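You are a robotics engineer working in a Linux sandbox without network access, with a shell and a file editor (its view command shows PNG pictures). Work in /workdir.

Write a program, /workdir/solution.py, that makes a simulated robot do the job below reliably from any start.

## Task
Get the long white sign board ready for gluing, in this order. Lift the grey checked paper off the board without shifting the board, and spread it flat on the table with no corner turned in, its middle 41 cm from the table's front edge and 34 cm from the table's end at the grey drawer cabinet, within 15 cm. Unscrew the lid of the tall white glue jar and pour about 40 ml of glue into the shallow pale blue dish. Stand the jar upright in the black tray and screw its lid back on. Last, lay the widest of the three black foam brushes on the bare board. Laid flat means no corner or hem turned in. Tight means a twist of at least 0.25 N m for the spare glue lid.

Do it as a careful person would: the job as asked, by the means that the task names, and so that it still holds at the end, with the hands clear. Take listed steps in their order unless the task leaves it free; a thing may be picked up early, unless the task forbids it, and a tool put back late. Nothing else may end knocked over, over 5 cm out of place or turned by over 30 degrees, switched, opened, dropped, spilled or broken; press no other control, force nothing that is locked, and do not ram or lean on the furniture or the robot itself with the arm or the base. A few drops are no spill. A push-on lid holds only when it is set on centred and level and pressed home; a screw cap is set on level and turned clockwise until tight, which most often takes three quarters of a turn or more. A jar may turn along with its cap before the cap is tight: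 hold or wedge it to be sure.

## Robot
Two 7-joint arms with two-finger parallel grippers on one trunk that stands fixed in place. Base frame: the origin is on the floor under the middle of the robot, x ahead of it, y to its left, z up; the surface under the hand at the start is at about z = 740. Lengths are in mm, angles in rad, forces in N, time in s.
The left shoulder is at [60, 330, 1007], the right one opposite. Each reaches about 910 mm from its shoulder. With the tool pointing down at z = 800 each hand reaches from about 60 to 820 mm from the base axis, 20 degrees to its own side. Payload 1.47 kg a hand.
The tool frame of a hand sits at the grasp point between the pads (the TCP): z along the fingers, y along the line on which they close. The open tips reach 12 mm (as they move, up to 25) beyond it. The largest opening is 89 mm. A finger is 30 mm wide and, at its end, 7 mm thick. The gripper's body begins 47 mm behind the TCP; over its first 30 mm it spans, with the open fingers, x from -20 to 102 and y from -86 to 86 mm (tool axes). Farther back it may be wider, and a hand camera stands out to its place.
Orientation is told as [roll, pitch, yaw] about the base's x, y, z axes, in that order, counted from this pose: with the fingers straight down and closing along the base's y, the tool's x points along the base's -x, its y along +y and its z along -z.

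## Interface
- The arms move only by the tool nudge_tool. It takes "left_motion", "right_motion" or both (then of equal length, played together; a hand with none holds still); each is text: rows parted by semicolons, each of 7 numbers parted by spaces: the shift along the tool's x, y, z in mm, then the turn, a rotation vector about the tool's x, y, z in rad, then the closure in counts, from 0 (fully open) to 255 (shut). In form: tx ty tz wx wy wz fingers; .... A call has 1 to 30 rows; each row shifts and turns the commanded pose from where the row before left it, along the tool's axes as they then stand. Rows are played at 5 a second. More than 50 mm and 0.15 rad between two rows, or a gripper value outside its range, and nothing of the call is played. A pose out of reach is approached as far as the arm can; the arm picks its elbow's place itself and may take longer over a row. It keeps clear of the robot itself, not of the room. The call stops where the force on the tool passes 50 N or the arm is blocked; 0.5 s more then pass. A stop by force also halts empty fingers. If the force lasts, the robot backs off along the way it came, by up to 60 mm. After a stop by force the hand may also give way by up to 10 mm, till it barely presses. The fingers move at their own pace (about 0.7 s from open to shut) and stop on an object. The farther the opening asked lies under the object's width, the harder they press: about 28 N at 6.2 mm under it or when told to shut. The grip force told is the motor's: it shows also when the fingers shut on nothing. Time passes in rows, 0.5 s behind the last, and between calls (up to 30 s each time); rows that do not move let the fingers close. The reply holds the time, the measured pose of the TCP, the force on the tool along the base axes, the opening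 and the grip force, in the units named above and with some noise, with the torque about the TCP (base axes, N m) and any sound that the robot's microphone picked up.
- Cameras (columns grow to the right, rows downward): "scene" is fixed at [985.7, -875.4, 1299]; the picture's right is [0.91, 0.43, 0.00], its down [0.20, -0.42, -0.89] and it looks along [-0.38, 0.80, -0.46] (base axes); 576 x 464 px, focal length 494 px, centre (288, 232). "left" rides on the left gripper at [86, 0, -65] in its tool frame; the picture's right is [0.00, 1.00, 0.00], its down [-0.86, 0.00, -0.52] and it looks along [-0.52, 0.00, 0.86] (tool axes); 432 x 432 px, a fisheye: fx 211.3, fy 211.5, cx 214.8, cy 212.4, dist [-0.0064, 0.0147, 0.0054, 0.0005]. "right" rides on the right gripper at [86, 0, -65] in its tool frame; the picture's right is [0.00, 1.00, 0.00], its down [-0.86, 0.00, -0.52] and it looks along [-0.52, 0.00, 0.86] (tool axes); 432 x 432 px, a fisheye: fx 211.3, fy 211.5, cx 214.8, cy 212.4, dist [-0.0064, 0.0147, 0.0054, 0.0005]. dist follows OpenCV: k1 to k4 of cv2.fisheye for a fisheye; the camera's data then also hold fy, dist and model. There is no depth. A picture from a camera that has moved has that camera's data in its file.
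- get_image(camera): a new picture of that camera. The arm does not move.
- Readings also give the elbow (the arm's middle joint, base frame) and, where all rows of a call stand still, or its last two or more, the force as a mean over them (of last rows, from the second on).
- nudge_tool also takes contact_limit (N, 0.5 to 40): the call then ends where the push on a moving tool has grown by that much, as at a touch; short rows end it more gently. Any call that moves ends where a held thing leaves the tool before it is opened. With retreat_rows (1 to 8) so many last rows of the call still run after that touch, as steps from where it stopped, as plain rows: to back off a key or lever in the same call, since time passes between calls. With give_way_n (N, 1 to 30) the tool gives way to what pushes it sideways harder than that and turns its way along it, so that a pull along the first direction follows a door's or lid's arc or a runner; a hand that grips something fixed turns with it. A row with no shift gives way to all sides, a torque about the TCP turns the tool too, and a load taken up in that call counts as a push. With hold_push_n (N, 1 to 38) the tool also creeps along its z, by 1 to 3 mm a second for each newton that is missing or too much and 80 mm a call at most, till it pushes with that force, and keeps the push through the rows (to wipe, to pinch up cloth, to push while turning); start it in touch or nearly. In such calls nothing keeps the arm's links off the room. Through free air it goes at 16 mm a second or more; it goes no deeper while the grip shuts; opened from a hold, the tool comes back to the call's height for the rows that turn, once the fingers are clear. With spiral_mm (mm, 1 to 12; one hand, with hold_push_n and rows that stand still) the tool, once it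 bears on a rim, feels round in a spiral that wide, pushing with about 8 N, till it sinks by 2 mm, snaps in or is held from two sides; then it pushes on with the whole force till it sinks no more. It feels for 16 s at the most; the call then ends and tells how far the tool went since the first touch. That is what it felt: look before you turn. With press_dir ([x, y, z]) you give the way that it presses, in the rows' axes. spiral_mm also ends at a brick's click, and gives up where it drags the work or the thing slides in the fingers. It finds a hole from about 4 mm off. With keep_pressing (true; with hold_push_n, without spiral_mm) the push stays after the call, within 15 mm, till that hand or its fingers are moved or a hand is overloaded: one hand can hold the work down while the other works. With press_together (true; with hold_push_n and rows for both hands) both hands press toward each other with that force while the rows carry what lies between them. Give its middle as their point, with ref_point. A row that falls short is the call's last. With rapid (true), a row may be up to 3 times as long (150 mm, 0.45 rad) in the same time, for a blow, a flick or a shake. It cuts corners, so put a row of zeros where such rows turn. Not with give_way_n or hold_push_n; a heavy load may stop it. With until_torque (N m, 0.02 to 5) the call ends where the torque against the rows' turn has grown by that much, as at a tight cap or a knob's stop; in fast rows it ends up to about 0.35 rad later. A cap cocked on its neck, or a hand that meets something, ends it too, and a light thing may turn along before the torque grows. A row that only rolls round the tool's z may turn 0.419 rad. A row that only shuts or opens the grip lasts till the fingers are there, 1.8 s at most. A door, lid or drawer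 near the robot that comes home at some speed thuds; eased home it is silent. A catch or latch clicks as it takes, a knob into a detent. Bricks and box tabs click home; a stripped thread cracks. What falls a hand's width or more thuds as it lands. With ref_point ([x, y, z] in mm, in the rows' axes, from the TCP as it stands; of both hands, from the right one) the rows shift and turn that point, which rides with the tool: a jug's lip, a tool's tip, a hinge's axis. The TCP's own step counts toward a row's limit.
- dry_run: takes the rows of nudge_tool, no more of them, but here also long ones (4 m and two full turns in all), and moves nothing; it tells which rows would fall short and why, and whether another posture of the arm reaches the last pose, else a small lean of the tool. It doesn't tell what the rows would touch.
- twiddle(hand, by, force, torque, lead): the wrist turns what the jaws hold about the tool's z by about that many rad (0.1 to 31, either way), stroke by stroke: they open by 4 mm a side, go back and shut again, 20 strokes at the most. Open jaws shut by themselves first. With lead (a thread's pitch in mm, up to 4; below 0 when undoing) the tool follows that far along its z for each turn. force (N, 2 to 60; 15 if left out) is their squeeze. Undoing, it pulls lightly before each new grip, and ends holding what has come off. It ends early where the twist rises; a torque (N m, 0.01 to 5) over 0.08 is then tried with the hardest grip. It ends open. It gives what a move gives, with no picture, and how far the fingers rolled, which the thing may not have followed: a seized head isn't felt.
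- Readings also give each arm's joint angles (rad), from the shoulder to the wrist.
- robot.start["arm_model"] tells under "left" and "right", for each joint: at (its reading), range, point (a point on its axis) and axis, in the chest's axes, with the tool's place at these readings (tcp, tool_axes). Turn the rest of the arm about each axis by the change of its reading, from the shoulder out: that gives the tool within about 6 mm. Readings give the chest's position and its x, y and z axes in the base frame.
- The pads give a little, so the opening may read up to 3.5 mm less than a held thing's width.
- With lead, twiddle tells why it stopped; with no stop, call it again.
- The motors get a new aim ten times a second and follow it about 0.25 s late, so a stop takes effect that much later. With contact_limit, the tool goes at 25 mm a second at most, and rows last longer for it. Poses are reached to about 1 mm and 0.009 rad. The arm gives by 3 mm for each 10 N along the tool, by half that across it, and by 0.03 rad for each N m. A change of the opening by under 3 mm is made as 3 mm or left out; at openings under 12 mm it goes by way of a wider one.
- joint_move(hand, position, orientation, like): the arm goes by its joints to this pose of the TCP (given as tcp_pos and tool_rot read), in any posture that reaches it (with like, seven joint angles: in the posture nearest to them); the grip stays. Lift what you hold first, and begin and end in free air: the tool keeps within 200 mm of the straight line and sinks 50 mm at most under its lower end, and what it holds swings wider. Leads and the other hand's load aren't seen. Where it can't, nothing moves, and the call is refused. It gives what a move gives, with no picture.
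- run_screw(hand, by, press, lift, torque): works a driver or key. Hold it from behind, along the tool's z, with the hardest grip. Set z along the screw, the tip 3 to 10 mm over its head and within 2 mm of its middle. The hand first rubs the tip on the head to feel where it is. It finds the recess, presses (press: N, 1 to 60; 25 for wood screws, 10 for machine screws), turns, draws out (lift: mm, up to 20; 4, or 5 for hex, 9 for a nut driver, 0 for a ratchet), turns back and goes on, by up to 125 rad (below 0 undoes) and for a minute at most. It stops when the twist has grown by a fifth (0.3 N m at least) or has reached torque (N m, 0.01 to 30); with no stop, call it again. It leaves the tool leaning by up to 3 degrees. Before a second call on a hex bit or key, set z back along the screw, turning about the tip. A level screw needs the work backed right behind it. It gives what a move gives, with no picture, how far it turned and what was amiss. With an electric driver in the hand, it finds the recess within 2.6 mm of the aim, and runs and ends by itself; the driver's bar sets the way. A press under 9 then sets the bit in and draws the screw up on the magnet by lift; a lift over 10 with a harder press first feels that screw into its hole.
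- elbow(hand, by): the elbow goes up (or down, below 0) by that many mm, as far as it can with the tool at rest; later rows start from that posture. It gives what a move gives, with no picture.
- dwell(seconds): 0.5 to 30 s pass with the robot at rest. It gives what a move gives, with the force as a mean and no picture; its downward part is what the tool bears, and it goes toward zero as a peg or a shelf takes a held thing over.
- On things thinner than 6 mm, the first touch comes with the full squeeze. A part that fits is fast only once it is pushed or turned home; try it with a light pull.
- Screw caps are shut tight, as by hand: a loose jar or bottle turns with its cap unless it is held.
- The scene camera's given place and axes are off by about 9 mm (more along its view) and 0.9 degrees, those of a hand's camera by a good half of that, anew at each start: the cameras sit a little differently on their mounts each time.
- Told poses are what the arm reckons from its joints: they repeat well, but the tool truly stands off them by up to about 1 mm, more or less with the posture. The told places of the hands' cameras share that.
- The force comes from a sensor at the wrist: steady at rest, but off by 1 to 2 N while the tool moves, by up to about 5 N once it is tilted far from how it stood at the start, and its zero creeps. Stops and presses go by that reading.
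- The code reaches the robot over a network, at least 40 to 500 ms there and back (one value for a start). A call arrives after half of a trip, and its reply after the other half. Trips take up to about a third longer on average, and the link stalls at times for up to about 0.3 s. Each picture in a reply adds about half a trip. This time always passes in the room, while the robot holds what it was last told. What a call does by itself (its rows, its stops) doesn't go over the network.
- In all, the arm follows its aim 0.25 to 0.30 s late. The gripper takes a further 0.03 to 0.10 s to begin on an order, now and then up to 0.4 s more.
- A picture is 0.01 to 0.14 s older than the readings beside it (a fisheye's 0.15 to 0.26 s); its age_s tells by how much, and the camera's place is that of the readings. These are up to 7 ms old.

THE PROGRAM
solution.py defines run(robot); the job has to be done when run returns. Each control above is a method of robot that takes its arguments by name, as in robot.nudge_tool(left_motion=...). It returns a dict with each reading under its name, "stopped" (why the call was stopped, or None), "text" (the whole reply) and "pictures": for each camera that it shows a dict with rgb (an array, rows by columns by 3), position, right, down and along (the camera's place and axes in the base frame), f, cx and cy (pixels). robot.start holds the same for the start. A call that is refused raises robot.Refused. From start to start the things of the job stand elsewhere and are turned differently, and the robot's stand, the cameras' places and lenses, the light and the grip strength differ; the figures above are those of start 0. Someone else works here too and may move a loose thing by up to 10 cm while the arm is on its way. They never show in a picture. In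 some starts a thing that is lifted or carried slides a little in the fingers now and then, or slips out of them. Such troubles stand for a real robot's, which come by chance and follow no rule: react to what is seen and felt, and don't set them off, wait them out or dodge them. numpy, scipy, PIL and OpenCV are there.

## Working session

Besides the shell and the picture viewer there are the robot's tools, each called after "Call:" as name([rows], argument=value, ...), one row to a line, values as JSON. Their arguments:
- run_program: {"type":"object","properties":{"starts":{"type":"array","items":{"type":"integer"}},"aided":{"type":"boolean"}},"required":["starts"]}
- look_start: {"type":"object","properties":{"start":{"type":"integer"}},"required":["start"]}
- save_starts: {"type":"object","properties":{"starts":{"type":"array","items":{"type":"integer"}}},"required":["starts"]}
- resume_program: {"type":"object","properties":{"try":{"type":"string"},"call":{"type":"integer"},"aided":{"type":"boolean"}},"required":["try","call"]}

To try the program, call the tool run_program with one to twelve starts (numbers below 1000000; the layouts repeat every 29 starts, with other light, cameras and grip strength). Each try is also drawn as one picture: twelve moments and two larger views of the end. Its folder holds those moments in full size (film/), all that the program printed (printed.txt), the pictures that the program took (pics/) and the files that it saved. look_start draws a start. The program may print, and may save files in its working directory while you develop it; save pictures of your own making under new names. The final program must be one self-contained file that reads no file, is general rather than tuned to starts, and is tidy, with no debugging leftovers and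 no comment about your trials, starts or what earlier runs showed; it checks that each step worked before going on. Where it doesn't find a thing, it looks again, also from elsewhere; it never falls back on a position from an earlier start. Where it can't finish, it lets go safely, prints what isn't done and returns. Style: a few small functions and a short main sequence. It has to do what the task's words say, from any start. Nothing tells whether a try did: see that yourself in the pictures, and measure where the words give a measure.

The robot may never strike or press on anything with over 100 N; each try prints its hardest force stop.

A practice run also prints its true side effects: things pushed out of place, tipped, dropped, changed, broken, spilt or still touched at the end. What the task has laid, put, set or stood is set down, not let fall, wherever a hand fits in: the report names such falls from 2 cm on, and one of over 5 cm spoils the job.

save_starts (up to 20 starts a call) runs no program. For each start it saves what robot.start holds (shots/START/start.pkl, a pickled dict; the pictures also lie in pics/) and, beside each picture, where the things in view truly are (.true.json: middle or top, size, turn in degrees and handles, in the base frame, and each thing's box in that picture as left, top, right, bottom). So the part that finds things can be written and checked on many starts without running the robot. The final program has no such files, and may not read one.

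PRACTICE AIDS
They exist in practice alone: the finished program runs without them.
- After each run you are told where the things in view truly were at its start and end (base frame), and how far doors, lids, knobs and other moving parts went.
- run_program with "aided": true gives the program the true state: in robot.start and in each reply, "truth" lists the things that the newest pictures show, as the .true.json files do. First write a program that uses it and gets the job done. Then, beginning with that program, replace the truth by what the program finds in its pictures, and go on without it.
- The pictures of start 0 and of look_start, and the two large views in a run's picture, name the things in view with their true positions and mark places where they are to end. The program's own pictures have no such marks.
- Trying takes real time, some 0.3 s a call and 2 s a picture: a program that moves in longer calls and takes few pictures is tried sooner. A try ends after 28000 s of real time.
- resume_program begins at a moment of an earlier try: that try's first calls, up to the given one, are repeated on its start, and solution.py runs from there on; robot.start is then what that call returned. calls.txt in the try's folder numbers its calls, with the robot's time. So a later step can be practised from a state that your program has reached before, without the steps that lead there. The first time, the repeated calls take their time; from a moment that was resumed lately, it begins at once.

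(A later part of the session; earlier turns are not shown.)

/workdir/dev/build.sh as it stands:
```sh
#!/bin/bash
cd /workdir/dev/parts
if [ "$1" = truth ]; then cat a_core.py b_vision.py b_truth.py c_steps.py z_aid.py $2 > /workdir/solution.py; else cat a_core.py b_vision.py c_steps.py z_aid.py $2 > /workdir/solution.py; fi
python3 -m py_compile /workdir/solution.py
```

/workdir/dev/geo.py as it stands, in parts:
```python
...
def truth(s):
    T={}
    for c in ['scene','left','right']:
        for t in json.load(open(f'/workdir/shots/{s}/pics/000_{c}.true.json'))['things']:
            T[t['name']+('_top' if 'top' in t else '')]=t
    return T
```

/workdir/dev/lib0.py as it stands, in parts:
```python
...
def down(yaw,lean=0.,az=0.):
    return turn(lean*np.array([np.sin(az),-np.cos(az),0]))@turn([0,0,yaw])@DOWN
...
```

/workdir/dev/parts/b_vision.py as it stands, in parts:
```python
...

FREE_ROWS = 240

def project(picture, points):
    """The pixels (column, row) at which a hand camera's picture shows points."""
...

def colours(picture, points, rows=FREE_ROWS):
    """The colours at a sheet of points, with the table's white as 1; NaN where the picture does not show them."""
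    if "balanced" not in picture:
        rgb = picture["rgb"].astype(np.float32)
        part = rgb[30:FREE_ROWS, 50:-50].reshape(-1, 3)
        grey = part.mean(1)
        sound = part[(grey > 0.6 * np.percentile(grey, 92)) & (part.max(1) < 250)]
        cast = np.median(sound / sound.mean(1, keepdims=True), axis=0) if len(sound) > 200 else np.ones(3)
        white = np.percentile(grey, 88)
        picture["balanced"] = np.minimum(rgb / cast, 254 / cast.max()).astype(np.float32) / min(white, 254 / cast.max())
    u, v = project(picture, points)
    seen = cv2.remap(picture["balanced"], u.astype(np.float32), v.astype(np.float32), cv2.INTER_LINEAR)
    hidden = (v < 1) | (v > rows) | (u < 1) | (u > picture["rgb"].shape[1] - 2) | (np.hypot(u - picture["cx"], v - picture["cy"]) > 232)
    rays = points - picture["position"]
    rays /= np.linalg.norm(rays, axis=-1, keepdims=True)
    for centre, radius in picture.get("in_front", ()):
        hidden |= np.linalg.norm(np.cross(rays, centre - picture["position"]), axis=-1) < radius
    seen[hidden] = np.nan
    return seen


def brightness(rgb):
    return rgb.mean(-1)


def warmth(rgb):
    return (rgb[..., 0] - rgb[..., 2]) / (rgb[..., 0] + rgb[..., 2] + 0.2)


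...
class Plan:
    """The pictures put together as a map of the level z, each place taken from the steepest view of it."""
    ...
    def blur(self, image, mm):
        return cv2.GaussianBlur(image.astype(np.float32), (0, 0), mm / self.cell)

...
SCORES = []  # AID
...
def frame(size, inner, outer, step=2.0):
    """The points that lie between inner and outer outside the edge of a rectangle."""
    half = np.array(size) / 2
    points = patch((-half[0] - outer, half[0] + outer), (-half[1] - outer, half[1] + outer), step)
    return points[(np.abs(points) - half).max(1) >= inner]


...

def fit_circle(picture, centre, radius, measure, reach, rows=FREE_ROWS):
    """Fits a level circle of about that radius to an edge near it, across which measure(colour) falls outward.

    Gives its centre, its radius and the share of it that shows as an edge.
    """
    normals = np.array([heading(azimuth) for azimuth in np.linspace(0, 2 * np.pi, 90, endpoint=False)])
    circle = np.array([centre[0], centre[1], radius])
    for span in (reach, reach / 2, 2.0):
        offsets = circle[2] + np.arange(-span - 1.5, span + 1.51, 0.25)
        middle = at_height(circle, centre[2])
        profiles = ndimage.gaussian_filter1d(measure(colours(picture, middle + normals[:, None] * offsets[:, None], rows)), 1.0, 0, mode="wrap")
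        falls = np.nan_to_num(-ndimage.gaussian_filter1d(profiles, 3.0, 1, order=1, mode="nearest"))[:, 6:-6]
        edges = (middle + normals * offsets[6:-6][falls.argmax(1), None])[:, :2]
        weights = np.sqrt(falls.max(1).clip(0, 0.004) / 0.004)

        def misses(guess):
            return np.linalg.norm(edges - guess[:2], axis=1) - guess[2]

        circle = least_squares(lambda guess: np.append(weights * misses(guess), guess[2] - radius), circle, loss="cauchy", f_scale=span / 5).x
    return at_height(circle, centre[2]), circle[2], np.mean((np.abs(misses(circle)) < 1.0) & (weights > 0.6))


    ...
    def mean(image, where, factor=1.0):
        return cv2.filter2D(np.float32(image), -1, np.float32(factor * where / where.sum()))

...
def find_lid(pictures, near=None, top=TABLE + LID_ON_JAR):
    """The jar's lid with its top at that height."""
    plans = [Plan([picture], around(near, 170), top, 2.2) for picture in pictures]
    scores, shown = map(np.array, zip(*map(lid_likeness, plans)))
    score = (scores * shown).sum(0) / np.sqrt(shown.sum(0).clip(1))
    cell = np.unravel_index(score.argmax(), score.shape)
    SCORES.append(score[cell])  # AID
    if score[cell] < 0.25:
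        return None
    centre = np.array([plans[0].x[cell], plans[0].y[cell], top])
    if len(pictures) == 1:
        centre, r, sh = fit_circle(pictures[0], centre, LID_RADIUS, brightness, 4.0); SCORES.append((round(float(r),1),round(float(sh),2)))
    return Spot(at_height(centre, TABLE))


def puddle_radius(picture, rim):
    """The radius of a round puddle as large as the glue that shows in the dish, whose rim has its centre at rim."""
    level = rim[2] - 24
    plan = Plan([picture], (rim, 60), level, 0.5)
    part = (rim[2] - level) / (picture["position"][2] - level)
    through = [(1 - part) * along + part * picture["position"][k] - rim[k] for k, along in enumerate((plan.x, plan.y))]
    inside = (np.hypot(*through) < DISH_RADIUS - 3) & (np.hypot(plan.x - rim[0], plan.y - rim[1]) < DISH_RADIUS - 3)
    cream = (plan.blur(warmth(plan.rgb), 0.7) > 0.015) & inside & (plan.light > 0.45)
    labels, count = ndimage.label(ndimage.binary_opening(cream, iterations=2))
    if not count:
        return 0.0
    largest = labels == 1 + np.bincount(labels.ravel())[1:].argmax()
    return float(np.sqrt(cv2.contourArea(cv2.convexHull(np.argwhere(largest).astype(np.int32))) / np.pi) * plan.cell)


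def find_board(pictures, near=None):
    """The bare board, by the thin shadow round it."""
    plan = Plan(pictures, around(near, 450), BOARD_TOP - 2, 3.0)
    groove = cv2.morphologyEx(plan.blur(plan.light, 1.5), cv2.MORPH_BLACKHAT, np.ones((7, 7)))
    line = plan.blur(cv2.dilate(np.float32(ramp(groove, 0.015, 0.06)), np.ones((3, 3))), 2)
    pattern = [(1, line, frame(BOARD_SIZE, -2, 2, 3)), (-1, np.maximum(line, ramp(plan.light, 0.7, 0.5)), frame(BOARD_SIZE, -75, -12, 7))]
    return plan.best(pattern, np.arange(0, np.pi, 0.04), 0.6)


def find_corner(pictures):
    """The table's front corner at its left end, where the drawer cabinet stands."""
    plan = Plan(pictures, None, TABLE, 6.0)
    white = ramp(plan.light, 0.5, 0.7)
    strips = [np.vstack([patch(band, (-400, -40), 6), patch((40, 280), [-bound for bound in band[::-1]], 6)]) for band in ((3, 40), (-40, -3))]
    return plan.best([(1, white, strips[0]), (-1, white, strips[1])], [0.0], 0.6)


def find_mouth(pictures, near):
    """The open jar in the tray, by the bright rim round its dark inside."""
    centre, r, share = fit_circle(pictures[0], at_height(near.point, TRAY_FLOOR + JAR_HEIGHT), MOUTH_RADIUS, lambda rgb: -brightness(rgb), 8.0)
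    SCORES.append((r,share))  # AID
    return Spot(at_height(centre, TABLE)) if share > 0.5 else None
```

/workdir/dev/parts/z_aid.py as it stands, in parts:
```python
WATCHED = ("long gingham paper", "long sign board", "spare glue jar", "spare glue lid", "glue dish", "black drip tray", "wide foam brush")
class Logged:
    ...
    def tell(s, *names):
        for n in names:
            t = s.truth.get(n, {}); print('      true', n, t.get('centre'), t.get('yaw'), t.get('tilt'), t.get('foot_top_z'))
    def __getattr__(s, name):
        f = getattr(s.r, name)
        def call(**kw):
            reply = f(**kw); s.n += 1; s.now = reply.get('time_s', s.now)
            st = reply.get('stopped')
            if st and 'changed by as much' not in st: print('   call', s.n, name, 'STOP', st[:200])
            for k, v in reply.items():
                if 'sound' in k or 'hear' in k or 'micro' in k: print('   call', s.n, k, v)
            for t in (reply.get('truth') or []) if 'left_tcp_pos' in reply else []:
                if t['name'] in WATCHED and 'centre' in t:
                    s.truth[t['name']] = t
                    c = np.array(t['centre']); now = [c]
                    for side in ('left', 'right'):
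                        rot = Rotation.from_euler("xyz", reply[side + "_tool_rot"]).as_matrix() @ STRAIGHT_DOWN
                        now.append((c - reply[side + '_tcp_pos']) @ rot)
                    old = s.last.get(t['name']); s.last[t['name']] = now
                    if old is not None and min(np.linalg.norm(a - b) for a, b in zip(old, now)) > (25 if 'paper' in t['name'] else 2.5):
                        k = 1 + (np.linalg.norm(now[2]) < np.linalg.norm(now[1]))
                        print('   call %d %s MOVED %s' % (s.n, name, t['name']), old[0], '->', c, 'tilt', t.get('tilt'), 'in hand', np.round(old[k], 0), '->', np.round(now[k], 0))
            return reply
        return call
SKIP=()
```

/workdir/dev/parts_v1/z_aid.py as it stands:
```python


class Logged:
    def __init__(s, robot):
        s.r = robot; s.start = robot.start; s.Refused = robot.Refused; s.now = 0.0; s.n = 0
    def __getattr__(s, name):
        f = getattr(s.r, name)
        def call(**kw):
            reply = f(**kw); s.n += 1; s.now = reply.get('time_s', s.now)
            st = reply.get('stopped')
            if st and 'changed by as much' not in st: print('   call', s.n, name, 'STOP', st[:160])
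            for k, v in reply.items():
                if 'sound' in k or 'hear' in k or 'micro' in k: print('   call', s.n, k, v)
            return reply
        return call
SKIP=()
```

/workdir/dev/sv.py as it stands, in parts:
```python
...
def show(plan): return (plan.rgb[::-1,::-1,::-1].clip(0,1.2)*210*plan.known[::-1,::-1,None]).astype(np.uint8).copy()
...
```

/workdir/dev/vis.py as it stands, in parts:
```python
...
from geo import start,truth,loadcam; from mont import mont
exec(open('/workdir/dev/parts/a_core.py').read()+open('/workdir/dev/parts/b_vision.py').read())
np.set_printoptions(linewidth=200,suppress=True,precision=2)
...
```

```bash
cd /workdir; cp -r dev/parts dev/parts_v2; cat > dev/parts/a_core.py <<'E'
"""Gets the sign board ready for gluing: paper off, glue poured, jar shut in the tray, brush on the board.

Lengths are in mm, angles in rad. A pose is a pair (position of the TCP, matrix of the tool's axes).
"""
import itertools
from dataclasses import dataclass

import cv2
import numpy as np
from scipy import ndimage
from scipy.optimize import least_squares, minimize
from scipy.spatial.transform import Rotation

UP, STILL = np.array([0.0, 0.0, 1.0]), np.zeros(3)
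STRAIGHT_DOWN = np.diag([-1.0, 1.0, -1.0])
CAMERA_MOUNT = np.array([86.0, 0.0, -65.0])
OPEN, SHUT = 89.0, 0.0

TABLE = 740.0
TRAVEL = TABLE + 230
PAPER_SIZE, PAPER_GOAL = (280.0, 150.0), np.array([410.0, -340.0, 0.0])
BOARD_SIZE, BOARD_TOP = (480.0, 150.0), TABLE + 5
TRAY_SIZE, TRAY_FLOOR, TRAY_TOP = (153.0, 99.0), TABLE + 4, TABLE + 16
DISH_RADIUS, DISH_TOP = 52.5, TABLE + 33
JAR_RADIUS, JAR_HEIGHT, MOUTH_RADIUS = 28.0, 96.0, 20.3
LID_RADIUS, LID_ON_JAR = 25.2, 99.0
GLUE_ML = 40.0


class Trouble(Exception):
    """A step did not go as planned."""


# ---------------------------------------------------------------- geometry

def turn(vector):
    return Rotation.from_rotvec(vector).as_matrix()


def heading(azimuth):
    return np.array([np.cos(azimuth), np.sin(azimuth), 0.0])


def azimuth_of(vector):
    return float(np.arctan2(vector[1], vector[0]))


def at_height(point, z):
    return np.array([point[0], point[1], z], float)


def apart(a, b):
    return float(np.hypot(a[0] - b[0], a[1] - b[1]))


def pointing(azimuth, lean=0.0):
    """Tool axes with the camera toward azimuth and the fingers leaning that way from straight down."""
    return turn(UP * (azimuth + np.pi)) @ turn([0.0, lean, 0.0]) @ STRAIGHT_DOWN


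def raised(pose, z):
    return at_height(pose[0], z), pose[1]


def above(pose, height):
    return pose[0] + height * UP, pose[1]


@dataclass
class Spot:
    """Where a thing is: a point of it, and the azimuth of its long axis."""
    point: np.ndarray
    azimuth: float = 0.0


# ---------------------------------------------------------------- planning

class Kinematics:
    """One arm's geometry, for many postures at once."""

    def __init__(self, start, side):
        model, chest = start["arm_model"][side], np.array(start["chest position"])
        self.zero = np.array(model["at"])
        self.low, self.high = np.array(model["range"]).T
        self.low[3] = max(self.low[3], 0.35)
        self.points = np.array(model["point"]) + chest
        self.axes = np.array(model["axis"])
        self.axes /= np.linalg.norm(self.axes, axis=1, keepdims=True)
        self.tcp, self.tool = np.array(model["tcp"]) + chest, np.array(model["tool_axes"]).T
        self.shoulder = self.points[1]

    def forward(self, q):
        rot, shift, points, axes = np.tile(np.eye(3), (len(q), 1, 1)), 0.0, [], []
        for point, axis, angle in zip(self.points, self.axes, (q - self.zero).T):
            points.append(rot @ point + shift)
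            axes.append(rot @ axis)
            rot = rot @ turn(angle[:, None] * axis)
            shift = points[-1] - rot @ point
        return rot @ self.tcp + shift, rot @ self.tool, np.stack(points, 1), np.stack(axes, 1)

    def margins(self, q):
        return np.minimum(q - self.low, self.high - q)

    def solve(self, q, p, rot, rounds):
        """Moves the postures q by least steps to the poses; also gives the joints' places and who arrived."""
        for _ in range(rounds):
            tcp, tool, points, axes = self.forward(q)
            error = np.hstack([(p - tcp) / 300, Rotation.from_matrix(rot @ tool.transpose(0, 2, 1)).as_rotvec()])
            jac = np.concatenate([np.cross(axes, tcp[:, None] - points) / 300, axes], 2)
            eased = jac * (self.margins(q) / 0.15).clip(0.1, 1)[..., None]
            step = (eased @ np.linalg.solve(jac.transpose(0, 2, 1) @ eased + 1e-3 * np.eye(6), error[..., None]))[..., 0]
            q = np.clip(q + step / np.maximum(1, np.abs(step).max(1, keepdims=True) / 0.5), self.low, self.high)
        return q, points, np.linalg.norm(error, axis=1) < 0.01

    def seeds(self, p, level):
        """Postures to start the search from, for a level or a downward tool at p."""
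        swing = azimuth_of(p - self.shoulder) * -np.sign(self.shoulder[1])
        if level:
            return [[swing + a, 0.8, b, 2.1, 1.5, 1.3, -2.6] for a, b in ((-1.4, 0.9), (-0.9, 0.4), (-0.5, 0), (0.2, -0.5))]
        return [[swing, 0.3, 0, 1.6, 0, 1.2, roll] for roll in (-2, 0, 2)]

    def overhead(self, pose):
        """The pose lifted into the free air over the table, and drawn in as far as the arm's reach demands."""
        p, rot = raised(pose, max(pose[0][2], TRAVEL))
        wrist = p - 323 * rot[:, 2] - self.shoulder
        excess = np.hypot(*wrist[:2]) - np.sqrt(680 ** 2 - wrist[2] ** 2)
        return p - max(excess, 0) * heading(azimuth_of(wrist)), rot


def hand_balls(width):
    """The hand as balls (x, y, z, radius) in the tool's frame; the first six are the fingers."""
    links = ((5, 10, 15), (8, -18, 17), (20, -52, 22))
    fingers = [[0, way * (width / 2 + out), z, radius] for way in (-1, 1) for out, z, radius in links]
    return np.array(fingers + [[0, 0, -80, 45], [-20, 0, -100, 38], [0, 0, -140, 45], [0, 0, -195, 45],
                               [0, 0, -250, 48], [88, 0, -70, 30]], float)


def clearance(p, rot, joints, width, things):
    """Least gap between hand or forearm and the things, which are upright cylinders (x, y, radius, top)."""
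    balls = hand_balls(width)
    forearm = [joints[:, 5] + (joints[:, 3] - joints[:, 5]) * k for k in (0, 0.2, 0.4)]
    centres = np.concatenate([p[:, None] + balls[:, :3] @ rot.transpose(0, 2, 1), np.stack(forearm, 1)], 1)
    across = np.linalg.norm(centres[:, :, None, :2] - things[:, :2], axis=3) - things[:, 2]
    over = centres[:, :, None, 2] - things[:, 3]
    gaps = np.hypot(across.clip(0), over.clip(0)).min(2) - np.append(balls[:, 3], [55] * 3)
    return np.minimum(gaps.min(1), joints[:, 5, 2] - TABLE - 70)


def rehearse(arm, paths, things, width, posture=None):
    """Follows each path (a list of poses) as the arm would, from posture or else from the best one overhead.

    Gives for each path how much room it leaves (1 is ample, 0 none) and the posture to start from.
    """
    if posture is None:
        paths = [[arm.overhead(path[0])] + path for path in paths]
    starts = [arm.seeds(path[0][0], path[0][1][2, 2] > -0.3) if posture is None else [posture] for path in paths]
    owner = np.array([i for i, seeds in enumerate(starts) for _ in seeds])
    p, rot = (np.array([[pose[k] for pose in path] for path in paths])[owner] for k in (0, 1))
    columns = [[arm.shoulder[0], side * arm.shoulder[1], 65, arm.shoulder[2] + 40] for side in (1, -1)]
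    things = np.array(columns + list(things))

    def advance(q, p, rot, rounds):
        q, joints, arrived = arm.solve(q, p, rot, rounds)
        limits = 0.1 + arm.margins(q).min(1) / 0.33
        elbow = (joints[:, 3, 2] - arm.shoulder[2]) / 50
        room = np.minimum.reduce([limits, elbow, clearance(p, rot, joints, width, things) / 15])
        return q, np.where(arrived, room, -9.0).clip(max=1)

    first, room = advance(np.array([seed for seeds in starts for seed in seeds], float), p[:, 0], rot[:, 0], 30)
    q = first
    for k in range(1, p.shape[1]):
        swing = Rotation.from_matrix(rot[:, k] @ rot[:, k - 1].transpose(0, 2, 1)).as_rotvec()
        shift = p[:, k] - p[:, k - 1]
        steps = int(max(np.abs(shift).max() / 60, np.abs(swing).max() / 0.3)) + 1
        for part in np.arange(1, steps + 1) / steps:
            q, here = advance(q, p[:, k - 1] + shift * part, turn(swing * part) @ rot[:, k - 1], 4)
            room = np.minimum(room, here)
    merit = room - 0.05 * np.abs(first[:, 2])
    best = [np.flatnonzero(owner == i)[merit[owner == i].argmax()] for i in range(len(paths))]
    return room[best], first[best]


def rank(options, things, width, from_here=False):
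    """Sorts the options (hand, cost, path) that have room, cheap and roomy ones first, as (hand, path, posture)."""
    rated = []
    for hand in dict.fromkeys(option[0] for option in options):
        own = [option for option in options if option[0] is hand]
        paths = [[hand.pose] * from_here + path for _, _, path in own]
        rooms, postures = rehearse(hand.arm, paths, things, width, hand.joints if from_here else None)
        rated += [(cost - room - 2 * min(room, 0.4), hand, path, q) for (_, cost, path), room, q in zip(own, rooms, postures) if room > 0]
    if not rated:
        raise Trouble("no arm has a clear way there")
    return [entry[1:] for entry in sorted(rated, key=lambda entry: entry[0])]


# ---------------------------------------------------------------- one hand

LOAD_BALLS = {"jar": [[-45, 0, 18, 30], [-15, 0, 13, 30], [15, 0, 8, 30]], "lid": [[0, 0, 17, 26]]}


class Hand:
    """Moves one hand by poses in the base frame and keeps its latest readings."""

    def __init__(self, robot, side):
        self.robot, self.side = robot, side
        self.sign = 1 if side == "left" else -1
        self.arm = Kinematics(robot.start, side)
        self.opening, self.holds = OPEN, None
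        self.camera_error = np.zeros(3)
        self.read(robot.start)

    def read(self, reply):
        side = self.side
        self.p = np.array(reply[side + "_tcp_pos"])
        self.rot = Rotation.from_euler("xyz", reply[side + "_tool_rot"]).as_matrix() @ STRAIGHT_DOWN
        self.joints = np.array(reply[side + "_joint angles"])
        self.force = np.array(reply.get(side + "_mean force", reply[side + "_ft_force"]))
        self.moment = np.array(reply[side + "_moment"])
        self.width = reply[side + "_width"]
        return reply.get("stopped")

    @property
    def pose(self):
        return self.p, self.rot

    @property
    def azimuth(self):
        """Where a level hand points."""
        return azimuth_of(self.rot[:, 2])

    def balls(self, count=None):
        """The hand, or its first count balls, and its load, as (centre, radius) in the base frame."""
        own = [*hand_balls(self.width)[:count], *LOAD_BALLS.get(self.holds, [])]
        return [(self.p + self.rot @ ball[:3], ball[3] + 4) for ball in own]

    def play(self, rows, **options):
        """Plays rows (shift, turn, opening) and gives the reason if they were stopped."""
        for first in range(0, len(rows), 30):
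            text = "; ".join("%.3f %.3f %.3f %.5f %.5f %.5f " % (*shift, *swing) + "%.0f" % np.interp(
                opening, [0, 9.9, 18.9, 36.8, 54.1, 72, 88.8], [255, 230, 200, 150, 100, 50, 0])
                for shift, swing, opening in rows[first:first + 30])
            self.opening = rows[first:first + 30][-1][2]
            stopped = self.read(self.robot.nudge_tool(**{self.side + "_motion": text}, **options))
            if stopped:
                return stopped
        return None

    def rows_to(self, poses, step, swing):
        p, rot, rows = self.p, self.rot, []
        for goal, goal_rot in poses:
            spin = Rotation.from_matrix(rot.T @ goal_rot).as_rotvec()
            count = int(max(np.linalg.norm(goal - p) / step, np.linalg.norm(spin) / swing)) + 1
            rows += [((rot @ turn(spin * k / count)).T @ (goal - p) / count, spin / count, self.opening) for k in range(count)]
            p, rot = goal, goal_rot
        return rows

    def move(self, *poses, step=30.0, swing=0.12, within=2.5):
        """Goes straight from pose to pose and makes sure of the last one."""
        for _ in range(3):
            stopped = self.play(self.rows_to(poses, step, swing))
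            if stopped:
                raise Trouble(stopped)
            poses = poses[-1:]
            miss = np.linalg.norm(poses[0][0] - self.p)
            if miss < within and Rotation.from_matrix(self.rot.T @ poses[0][1]).magnitude() < 0.02:
                return
        if miss > within + 5:
            raise Trouble("the %s hand fell short" % self.side)

    def touch(self, pose, force=3.0):
        """Goes slowly toward pose and tells whether something stopped it."""
        return bool(self.play(self.rows_to([pose], 5.0, 0.05), contact_limit=force))

    def rise(self):
        """Goes up into the free air over the table."""
        if self.p[2] < TRAVEL - 25:
            self.move(raised(self.pose, max(self.p[2], TABLE + 135)), self.arm.overhead(self.pose), step=25, within=20)

    def travel(self, pose, posture):
        """Goes through the free air to pose, by the joints."""
        self.rise()
        p, rot = self.arm.overhead(pose)
        orientation = Rotation.from_matrix(rot @ STRAIGHT_DOWN).as_euler("xyz")
        stopped = self.read(self.robot.joint_move(hand=self.side, position=p.tolist(), orientation=orientation.tolist(),
                                                  like=posture.tolist()))
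        if stopped:
            raise Trouble(stopped)
        if np.linalg.norm(pose[0] - self.p) > 2.5:
            self.move(pose)

    def fingers(self, *openings, **options):
        """Takes the fingers through these openings, one a row, with the tool at rest."""
        return self.play([(STILL, STILL, opening) for opening in openings], **options)

    def grip(self, width, what):
        """Shuts the fingers gently on a thing of that width, and lets go again if it is not there."""
        self.fingers(width + 8, width + 4, width, width - 4, SHUT, SHUT)
        self.expect(width, what)

    def expect(self, width, what):
        if abs(self.width - width) > 4:
            self.holds = None
            self.fingers(*[min(width + 25, OPEN)] * 2)
            raise Trouble("the %s is not between the fingers" % what)

    def feel(self):
        self.fingers(*[self.opening] * 3)
        return self.force
E
python3 - <<'E'
s=open('/workdir/dev/parts/b_vision.py').read()
a=s.index('def colours'); b=s.index('def brightness')
s=s[:a]+'''def balance(rgb):
    """A picture's colours with the cast taken out and the table's white as 1."""
    part = rgb[30:240, 50:-50].reshape(-1, 3).astype(np.float32)
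    grey = part.mean(1)
    sound = part[(grey > 0.6 * np.percentile(grey, 92)) & (part.max(1) < 250)]
    cast = np.median(sound / sound.mean(1, keepdims=True), axis=0) if len(sound) > 200 else np.ones(3)
    brightest = 254 / cast.max()
    return np.float32(np.minimum(rgb / cast, brightest) / min(np.percentile(grey, 88), brightest))


def colours(picture, points):
    """The colours at a sheet of points; NaN where the picture does not show them."""
    u, v = project(picture, points)
    seen = cv2.remap(picture["rgb"], np.float32(u), np.float32(v), cv2.INTER_LINEAR)
    hidden = (v < 1) | (v > GRIPPER_ROW) | (np.abs(u - picture["cx"]) > 210) | (np.hypot(u - picture["cx"], v - picture["cy"]) > 232)
    rays = points - picture["position"]
    distances = np.linalg.norm(rays, axis=-1)
    for centre, radius in picture["in_front"]:
        offset = centre - picture["position"]
        along = rays @ offset / distances
        hidden |= (along > 0) & (along < distances) & (offset @ offset - along ** 2 < radius ** 2)
    seen[hidden] = np.nan
    return seen


'''+s[b:]
s=s.replace("FREE_ROWS = 240","GRIPPER_ROW = 362").replace("measure, reach, rows=FREE_ROWS)","measure, reach)").replace("offsets[:, None], rows))","offsets[:, None]))")
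s=s.replace("centre, r, sh = fit_circle(pictures[0], centre, LID_RADIUS, brightness, 4.0); SCORES.append((round(float(r),1),round(float(sh),2)))","centre = fit_circle(pictures[0], centre, LID_RADIUS, brightness, 4.0)[0]")
s=s.replace("centre, r, share = fit_circle","centre, _, share = fit_circle").replace("SCORES.append((r,share))","SCORES.append(share)")
a=s.index('def puddle_radius'); b=s.index('def find_board'); s=s[:a]+s[b:]
s=s.replace("def find_corner(pictures):","def find_corner(pictures, near=None):")
s+='''

def glue_in_dish(picture, dish):
    """How many ml the puddle in the dish holds, by its width; this reads finely only till the floor is covered."""
    rim, radius, share = fit_circle(picture, at_height(dish, DISH_TOP), DISH_RADIUS, teal, 8.0)
    if share < 0.3:
        raise Trouble("the dish is not where it was")
    level = DISH_TOP - 24
    plan = Plan([picture], (rim, 60), level, 0.5)
    part = (DISH_TOP - level) / (picture["position"][2] - level)
    through = [(1 - part) * along + part * picture["position"][k] - rim[k] for k, along in enumerate((plan.x, plan.y))]
    inside = np.maximum(np.hypot(*through), np.hypot(plan.x - rim[0], plan.y - rim[1])) < radius - 3
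    cream = (plan.blur(warmth(plan.rgb), 0.7) > 0.015) & inside & (plan.light > 0.45)
    labels, count = ndimage.label(ndimage.binary_opening(cream, iterations=2))
    if not count:
        return 0.0
    puddle = np.argwhere(labels == 1 + np.bincount(labels.ravel())[1:].argmax()).astype(np.int32)
    width = np.sqrt(cv2.contourArea(cv2.convexHull(puddle)) / np.pi) * plan.cell * DISH_RADIUS / radius
    SCORES.append((round(float(width), 1), round(float(radius), 1), round(float(share), 2)))  # AID
    return float(np.interp(width, [0, 12, 24, 33, 39.3, 41.2, 43.8], [0, 2.3, 9, 17, 25, 33, 57]))


FINDERS = dict(corner=find_corner, paper=find_paper, board=find_board, tray=find_tray, dish=find_dish,
               jar=find_lid, mouth=find_mouth, brush=find_brush)
'''
open('/workdir/dev/parts/b_vision.py','w').write(s)
E
cat > dev/parts/c_steps.py <<'E'


# ---------------------------------------------------------------- the bench

def log(bench, tag, *values):  # AID
    print("%6.1f #%d %s" % (bench.robot.now, bench.robot.n, tag), *[np.round(v, 2) if isinstance(v, (float, np.ndarray)) else v for v in values])  # AID


def view_pose(point, distance, azimuth, lean):
    """The pose from which the hand's camera has point at that distance, well clear of the fingers."""
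    rot = pointing(azimuth, lean)
    return point - rot @ (CAMERA_MOUNT + distance * np.array([-0.3, 0.0, 0.95])), rot


class Bench:
    """The two hands and what is known of the table."""

    def __init__(self, robot):
        self.robot = robot
        self.hands = [Hand(robot, "left"), Hand(robot, "right")]
        self.holder = self.turner = None
        self.spots, self.overview = {}, []
        self.setbacks, self.tilted = 0, 0.0

    def other(self, hand):
        return self.hands[hand is self.hands[0]]

    def free_hands(self):
        return [hand for hand in self.hands if hand.holds != "jar"]

    def things(self, jar=True):
        """What stands in the arms' way, as cylinders."""
        own = [("dish", DISH_RADIUS, DISH_TOP)] + jar * [("jar", JAR_RADIUS, TRAY_FLOOR + LID_ON_JAR)]
        return [[*self.spots[name].point[:2], radius, top] for name, radius, top in own if name in self.spots]

    def go(self, options, things=(), width=OPEN, alone=True):
        """Takes the hand of the best option to the first pose of its path, with the other hand out of the way."""
        for hand, path, posture in rank(options, things, width)[:5]:
            if alone and self.other(hand) in self.free_hands():
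                self.park(self.other(hand))
            try:
                hand.travel(path[0], posture)
                return hand, path
            except self.robot.Refused:
                continue
        raise Trouble("no arm finds a way there")

    def park(self, hand):
        spot = np.array([300.0, hand.sign * 600, TRAVEL + 80])
        if np.linalg.norm(hand.p - spot) > 10:
            self.go([(hand, abs(way - 0.6), [(spot, pointing(hand.sign * way))]) for way in (0.6, 0.0, 1.2, -0.6)], alone=False)

    def look(self, hand):
        picture = dict(self.robot.get_image(camera=hand.side)["pictures"][hand.side])
        picture["rgb"] = balance(picture["rgb"])
        picture["position"] = np.array(picture["position"]) - hand.rot @ hand.camera_error
        picture["in_front"] = hand.balls(6) + self.other(hand).balls()
        return picture

    def survey(self, *names):
        """Looks for things over the whole table, and from other places again for those that do not show."""
        left, right = self.hands
        views = ((right, 430, -330, 0.1), (left, 430, 650, 0.1), (right, 740, -230, 0.55),
                 (right, 430, -480, 0.1), (left, 740, 250, 0.55), (left, 430, 130, 0.1))
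        for shift in (0, 90, -90):
            self.overview = []
            for hand, x, y, lean in views:
                if hand in self.free_hands():
                    rot = pointing(shift / 300, lean)
                    self.go([(hand, 0, [(np.array([x, y + shift, TABLE + 420]) - rot @ CAMERA_MOUNT, rot)])], alone=False)
                    self.overview.append(self.look(hand))
            found = {name: FINDERS[name](self.overview) for name in names}
            log(self, "survey", np.array(SCORES[-len(names):]), *[self.robot.miss(name, spot) for name, spot in found.items()])  # AID
            self.spots.update({name: spot for name, spot in found.items() if spot})
            names = [name for name in names if not found[name]]
            if not names:
                return
        raise Trouble("the %s is not to be seen" % names[0])

    def locate(self, name, distance=280.0):
        """Looks at a thing from close by, and if it does not show, from farther off and from other sides."""
        for farther, swing in ((0, 0.0), (110, 0.6), (110, -0.6)):
            point, options = self.spots[name].point, []
            for hand, lean in itertools.product(self.free_hands(), (0.1, 0.25, 0.5, 0.7, 0.9)):
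                azimuth = azimuth_of(point - hand.arm.shoulder) + swing
                cost = abs(lean - 0.25) + apart(point, hand.arm.shoulder) / 1000
                options.append((hand, cost, [view_pose(point, distance + farther, azimuth, lean)]))
            if self.glance(self.go(options, self.things())[0], name):
                return self.spots[name]
        self.survey(name)
        return self.spots[name]

    def glance(self, hand, name):
        """Looks for a thing from where the hand is."""
        spot = FINDERS[name]([self.look(hand)], self.spots[name])
        log(self, "glance", hand.side, self.robot.miss(name, spot), SCORES[-1])  # AID
        if spot:
            self.spots[name] = spot
        return spot

    def confirm(self, hand, name, within=15.0):
        """Makes sure that a thing is still where it was last seen."""
        point, seen = self.spots[name].point, self.glance(hand, name)
        if not seen or apart(seen.point, point) > within:
            raise Trouble("the %s is not where it was" % name)
        return seen

    def free_places(self, near, gap):
        """Points of the bare table round near, nearest first, that have a gap to everything on it."""
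        plan = Plan(self.overview, (near, 280), TABLE, 4.0)
        rgb = plan.blur(plan.rgb, 3)
        bare = plan.known & (brightness(rgb) > 0.6) & (np.ptp(rgb, axis=2) < 0.08)
        gaps = ndimage.distance_transform_edt(bare) * plan.cell
        taken = [(self.spots[name].point, radius) for name, radius in (("dish", DISH_RADIUS), ("tray", 70), ("paper", 130))]
        for radius, azimuth in itertools.product((50, 90, 130, 180), np.arange(12) * np.pi / 6):
            point = at_height(near, TABLE) + radius * heading(azimuth)
            cell = tuple(np.int32((point[:2] - plan.low) / plan.cell))
            if min(gaps[cell], *[apart(point, centre) - size for centre, size in taken]) > gap:
                yield point


# ---------------------------------------------------------------- paper

PINCH, PINCH_INSET = 52.0, 22.0


def pinch_pose(middle, azimuth, reach, lean, surface):
    """The fingertips on a sheet, near the edge that lies reach back from its middle."""
    rot = pointing(azimuth, lean)
    return at_height(middle, surface) - (reach - PINCH_INSET) * heading(azimuth) - rot @ [-15 * (lean > 0), 0, 24], rot


def press(hand, openings, force):
    """Works the fingers while their tips bear on the table."""
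    hand.fingers(*[openings[0]] * 3, *openings, *[openings[-1]] * 3, hold_push_n=force, press_dir=(hand.rot.T @ -UP).tolist())


def move_paper(bench):
    """Pinches the paper up by one edge and spreads it at its place, unless it lies there."""
    paper, goal = bench.locate("paper", 330), bench.spots["corner"].point + PAPER_GOAL
    if apart(paper.point, goal) < 90:
        return True
    options, carry = [], TABLE + 135
    for hand, quarter, lean, azimuth in itertools.product(bench.hands, range(4), np.arange(0, 0.85, 0.1), (-0.3, 0.0, 0.3)):
        reach = PAPER_SIZE[quarter % 2] / 2
        take = pinch_pose(paper.point, paper.azimuth + quarter * np.pi / 2, reach, lean, BOARD_TOP)
        lay = pinch_pose(goal, azimuth, reach, lean, TABLE)
        options.append((hand, lean + quarter % 2 + abs(azimuth), [raised(take, carry), take, raised(take, carry), raised(lay, carry), lay]))
    hand, (_, take, lift, over, lay) = bench.go(options, bench.things(), PINCH)
    bench.confirm(hand, "paper")
    hand.opening = PINCH
    hand.move(above(take, 12))
    hand.touch(above(take, -12))
    press(hand, np.linspace(PINCH, SHUT, 8), 4 + 2 * min(bench.setbacks, 3))
    hand.move(lift, step=10)
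    log(bench, "paper lifted", hand.side, hand.width, take[1][:, 2])  # AID
    if hand.width < 0.7:
        raise Trouble("the paper did not come along")
    hand.holds = "paper"
    hand.move(over, above(lay, 14), step=18, swing=0.07)
    hand.touch(above(lay, -12), 2)
    press(hand, np.linspace(SHUT, PINCH + 12, 12), 5)
    hand.holds = None
    hand.move(above(lay, 40), step=10)
    bench.spots.update(board=bench.spots.get("board", paper), paper=Spot(goal))


# ---------------------------------------------------------------- taking the jar

HOLD_LEAN, HOLD_HEIGHT, HOLD_SHORT = np.pi / 2 - 0.175, 59.0, 10.0
CARRY = DISH_TOP + 20 + HOLD_HEIGHT
LID_GRIP, LID_OPENING, STROKE, PITCH = LID_ON_JAR + 9, 65.0, 0.55, 3.0


def hold_pose(axis, azimuth, foot):
    """A level hand round the body of a jar that stands at the height foot."""
    return at_height(axis, foot + HOLD_HEIGHT) - HOLD_SHORT * heading(azimuth), pointing(azimuth, HOLD_LEAN)


def pour_pose(hand, dish, azimuth, tilt):
    """The held jar tilted with its lip over the middle of the dish."""
    along = heading(azimuth)
    lip = (JAR_HEIGHT - HOLD_HEIGHT) * np.sin(tilt) + 22 * np.cos(tilt) + 5
    p = at_height(dish, CARRY) - hand.sign * lip * np.cross(UP, along) - HOLD_SHORT * along
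    return p, turn(-hand.sign * tilt * along) @ pointing(azimuth, HOLD_LEAN)


def lid_path(axis, azimuth, foot):
    """Over the lid, then round it at both ends of a stroke, with the camera away from the hand that holds the jar."""
    p = at_height(axis, foot + LID_GRIP)
    return [(at_height(p, TRAVEL), pointing(azimuth))] + [(p, pointing(azimuth + way * STROKE)) for way in (-1, 1)]


def hold_azimuths(hand):
    return -hand.sign * np.arange(0.7, 2.4, 0.2)


def lid_rooms(bench, holder, axis, foot):
    paths = [lid_path(axis, azimuth, foot) for azimuth in hold_azimuths(holder)]
    return rehearse(bench.other(holder).arm, paths, bench.things(jar=False), LID_OPENING)[0]


def plan_hold(bench, holder, axis):
    """The best way for this hand to hold a jar at axis, with pouring and the tray in mind: room, azimuth, posture."""
    dish, tray, azimuths = bench.spots["dish"].point, bench.spots["tray"].point, hold_azimuths(holder)
    pairs, paths = list(itertools.product(azimuths, azimuths)), []
    for first, last in pairs:
        take, stand = hold_pose(axis, first, TABLE), hold_pose(tray, last, TRAY_FLOOR)
        pours = [pour_pose(holder, dish, (first + last) / 2, tilt) for tilt in (0, 1.7, 0)]
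        paths.append([take, raised(take, CARRY), *pours, raised(stand, CARRY), stand])
    rooms, postures = rehearse(holder.arm, paths, bench.things(jar=False), 2 * JAR_RADIUS)
    lids = np.minimum.outer(lid_rooms(bench, holder, axis, TABLE), lid_rooms(bench, holder, tray, TRAY_FLOOR))
    rooms = np.minimum(rooms, lids.ravel())
    best = np.argmax(rooms - [0.02 * (abs(first - last) + abs(abs(first) - 1.5)) for first, last in pairs])
    return rooms[best], pairs[best][0], postures[best]


def sight_lid(bench, turner, azimuth):
    """Finds the jar's lid from above with the hand turned two ways, which also shows how its camera is off."""
    over = at_height(bench.spots["jar"].point, TRAVEL)
    path = bench.go([(turner, 0, [(over, pointing(azimuth + way * STROKE)) for way in (-1, 1)])])[1]
    first, first_rot = bench.confirm(turner, "jar", 25), turner.rot
    turner.move(path[1])
    second = bench.confirm(turner, "jar")
    error = np.linalg.solve((turner.rot - first_rot)[:2, :2], (second.point - first.point)[:2])
    turner.camera_error[:2] += error
    second.point[:2] -= turner.rot[:2, :2] @ error
    log(bench, "calibrated", turner.camera_error, bench.robot.miss("jar", second))  # AID
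    return second.point


def shift_jar(bench, turner, azimuth, place):
    """Carries the shut jar by its lid to a place where the other hand gets at it."""
    take = at_height(sight_lid(bench, turner, azimuth), TABLE + LID_GRIP), pointing(azimuth)
    lay = at_height(place, take[0][2]), take[1]
    turner.opening = OPEN
    turner.move(above(take, 35))
    if turner.touch(take):
        raise Trouble("the fingers do not get round the lid")
    turner.grip(2 * LID_RADIUS, "lid")
    turner.holds = "shut jar"
    turner.move(above(take, 40), above(lay, 40), above(lay, 15), step=10)
    turner.touch(above(lay, -8), 2)
    turner.fingers(56, LID_OPENING, OPEN)
    turner.holds, bench.spots["jar"] = None, Spot(place)


def take_jar(bench):
    """One hand takes hold of the jar's body where it stands; the other is to turn the lid."""
    jar = (bench.locate("jar") if bench.setbacks else bench.spots["jar"]).point
    for place in itertools.chain([jar], bench.free_places(jar, JAR_RADIUS + 20)):
        room, azimuth, posture, holder = max(((*plan_hold(bench, hand, place), hand) for hand in bench.hands), key=lambda plan: plan[0])
        if room > 0.4:
            break
    else:
        raise Trouble("no hand gets at the jar")
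    log(bench, "hold plan", holder.side, room, azimuth, posture, place - jar)  # AID
    turner = bench.other(holder)
    if place is not jar:
        shift_jar(bench, turner, azimuth, place)
    axis = sight_lid(bench, turner, azimuth)
    take = hold_pose(axis, azimuth, TABLE)
    bench.park(turner)
    holder.opening = OPEN
    holder.travel(raised(take, TABLE + LID_ON_JAR + 40), posture)
    bench.confirm(holder, "jar")
    if holder.touch(take):
        raise Trouble("the fingers do not get round the jar")
    holder.move(take, within=0.7)
    holder.grip(2 * JAR_RADIUS - 1, "jar")
    holder.holds, bench.holder, bench.turner = "jar", holder, turner
    log(bench, "jar held", holder.width, holder.joints)  # AID
    return True


# ---------------------------------------------------------------- the lid

def roll_rows(angle, opening, sink=0.0, swing=0.28):
    """Rows that turn a hand about its fingers' axis, clockwise from above for a positive angle."""
    count = int(abs(angle) / swing) + 1
    return [(UP * sink / count, UP * angle / count, opening)] * count


def regrip_rows(angle, sink=0.0):
    return [(STILL, STILL, LID_OPENING)] + roll_rows(angle, LID_OPENING, sink) + [(STILL, STILL, 54.0), (STILL, STILL, SHUT)]


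def lid_resists(turner, idle, rows=()):
    """Plays rows, then pulls the gripped lid up by 3 mm and tells whether the jar holds it back."""
    stopped = turner.play([*rows, (-3 * UP, STILL, SHUT)] + [(STILL, STILL, SHUT)] * 3)
    if stopped:
        raise Trouble(stopped)
    turner.expect(2 * LID_RADIUS, "lid")
    return (idle - turner.force)[2] > 1.5


def reach_lid(bench, foot, way):
    """The turning hand grips the lid on the held jar, at one end of a stroke. Gives the force read with nothing held."""
    turner, azimuth = bench.turner, bench.holder.azimuth
    bench.go([(turner, 0, lid_path(bench.spots["jar"].point, azimuth, foot))])
    grip = lid_path(bench.confirm(turner, "jar").point, azimuth, foot)[way]
    turner.opening = LID_OPENING
    turner.move(above(grip, 32), within=0.6)
    if turner.touch(grip):
        raise Trouble("the fingers do not get round the lid")
    idle = turner.feel()
    turner.grip(2 * LID_RADIUS, "lid")
    return idle


def unscrew(bench, foot=TABLE):
    """Turns the lid back stroke by stroke till it comes away."""
    turner, rows = bench.turner, []
    idle = reach_lid(bench, foot, 1)
    for _ in range(16):
        held = lid_resists(turner, idle, rows + roll_rows(-2 * STROKE, SHUT, -PITCH * STROKE / np.pi))
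        log(bench, "pull", turner.width, turner.force - idle, turner.p[2])  # AID
        if not held and not turner.touch(above(turner.pose, 16), 6):
            turner.holds = "lid"
            turner.rise()
            turner.expect(2 * LID_RADIUS, "lid")
            return True
        rows = [(3 * UP, STILL, SHUT)] + regrip_rows(2 * STROKE)
    raise Trouble("the lid does not come off")


def seat_lid(bench):
    """Sets the lid on the jar's neck, feeling round for it if it lands on the rim."""
    holder, turner = bench.holder, bench.turner
    bench.spots["mouth"] = bench.spots["jar"]
    bench.go([(turner, 0, lid_path(bench.spots["mouth"].point, holder.azimuth, TRAY_FLOOR))])
    bench.spots["jar"] = bench.confirm(turner, "mouth")
    seat = above(lid_path(bench.spots["jar"].point, holder.azimuth, TRAY_FLOOR)[2], PITCH)
    turner.expect(2 * LID_RADIUS, "lid")
    turner.move(above(seat, 24), within=0.5)
    bench.look(holder), bench.look(turner)  # AID
    turner.touch(above(seat, -4), 3)
    log(bench, "lid set", turner.p - seat[0], turner.width); bench.robot.tell("spare glue lid", "spare glue jar")  # AID
    if turner.p[2] > seat[0][2] + 2.5:
        said = turner.fingers(SHUT, SHUT, SHUT, hold_push_n=8, spiral_mm=6)
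        log(bench, "spiral", turner.p - seat[0], said); bench.robot.tell("spare glue lid")  # AID
    turner.fingers(56, LID_OPENING)
    turner.holds = None
    turner.move(seat, step=4, within=0.7)
    idle = turner.feel()
    turner.grip(2 * LID_RADIUS, "lid")
    return idle


def lid_is_tight(turner, free_moment):
    """Turns on by very little at a time and reads the twist."""
    for _ in range(6):
        turner.play(roll_rows(0.03, SHUT) + [(STILL, STILL, SHUT)] * 2)
        print("      twist", turner.moment - free_moment)  # AID
        if (turner.moment - free_moment)[2] > 0.36:
            return True
    return False


def screw_on(bench):
    """Turns the lid clockwise till it is tight, and takes both hands off the jar."""
    holder, turner = bench.holder, bench.turner
    idle = seat_lid(bench) if turner.holds else reach_lid(bench, TRAY_FLOOR, 2)
    free_moment, turned = turner.moment, 0.0
    for _ in range(14):
        start = turner.rot
        sink = min(PITCH * STROKE / np.pi, turner.p[2] - TRAY_FLOOR - LID_GRIP)
        stopped = turner.play(roll_rows(2 * STROKE, SHUT, sink, 0.1), until_torque=0.45)
        turner.expect(2 * LID_RADIUS, "lid")
        tight = stopped and lid_is_tight(turner, free_moment)
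        stroke = Rotation.from_matrix(start.T @ turner.rot).as_rotvec()[2]
        turned += stroke
        log(bench, "screw", turned, turner.p[2], turner.force - idle, turner.width, stopped and stopped[:20])  # AID
        if tight:
            break
        turner.play(regrip_rows(-stroke))
    else:
        raise Trouble("the lid does not get tight")
    bench.look(holder); bench.robot.tell("spare glue lid", "spare glue jar")  # AID
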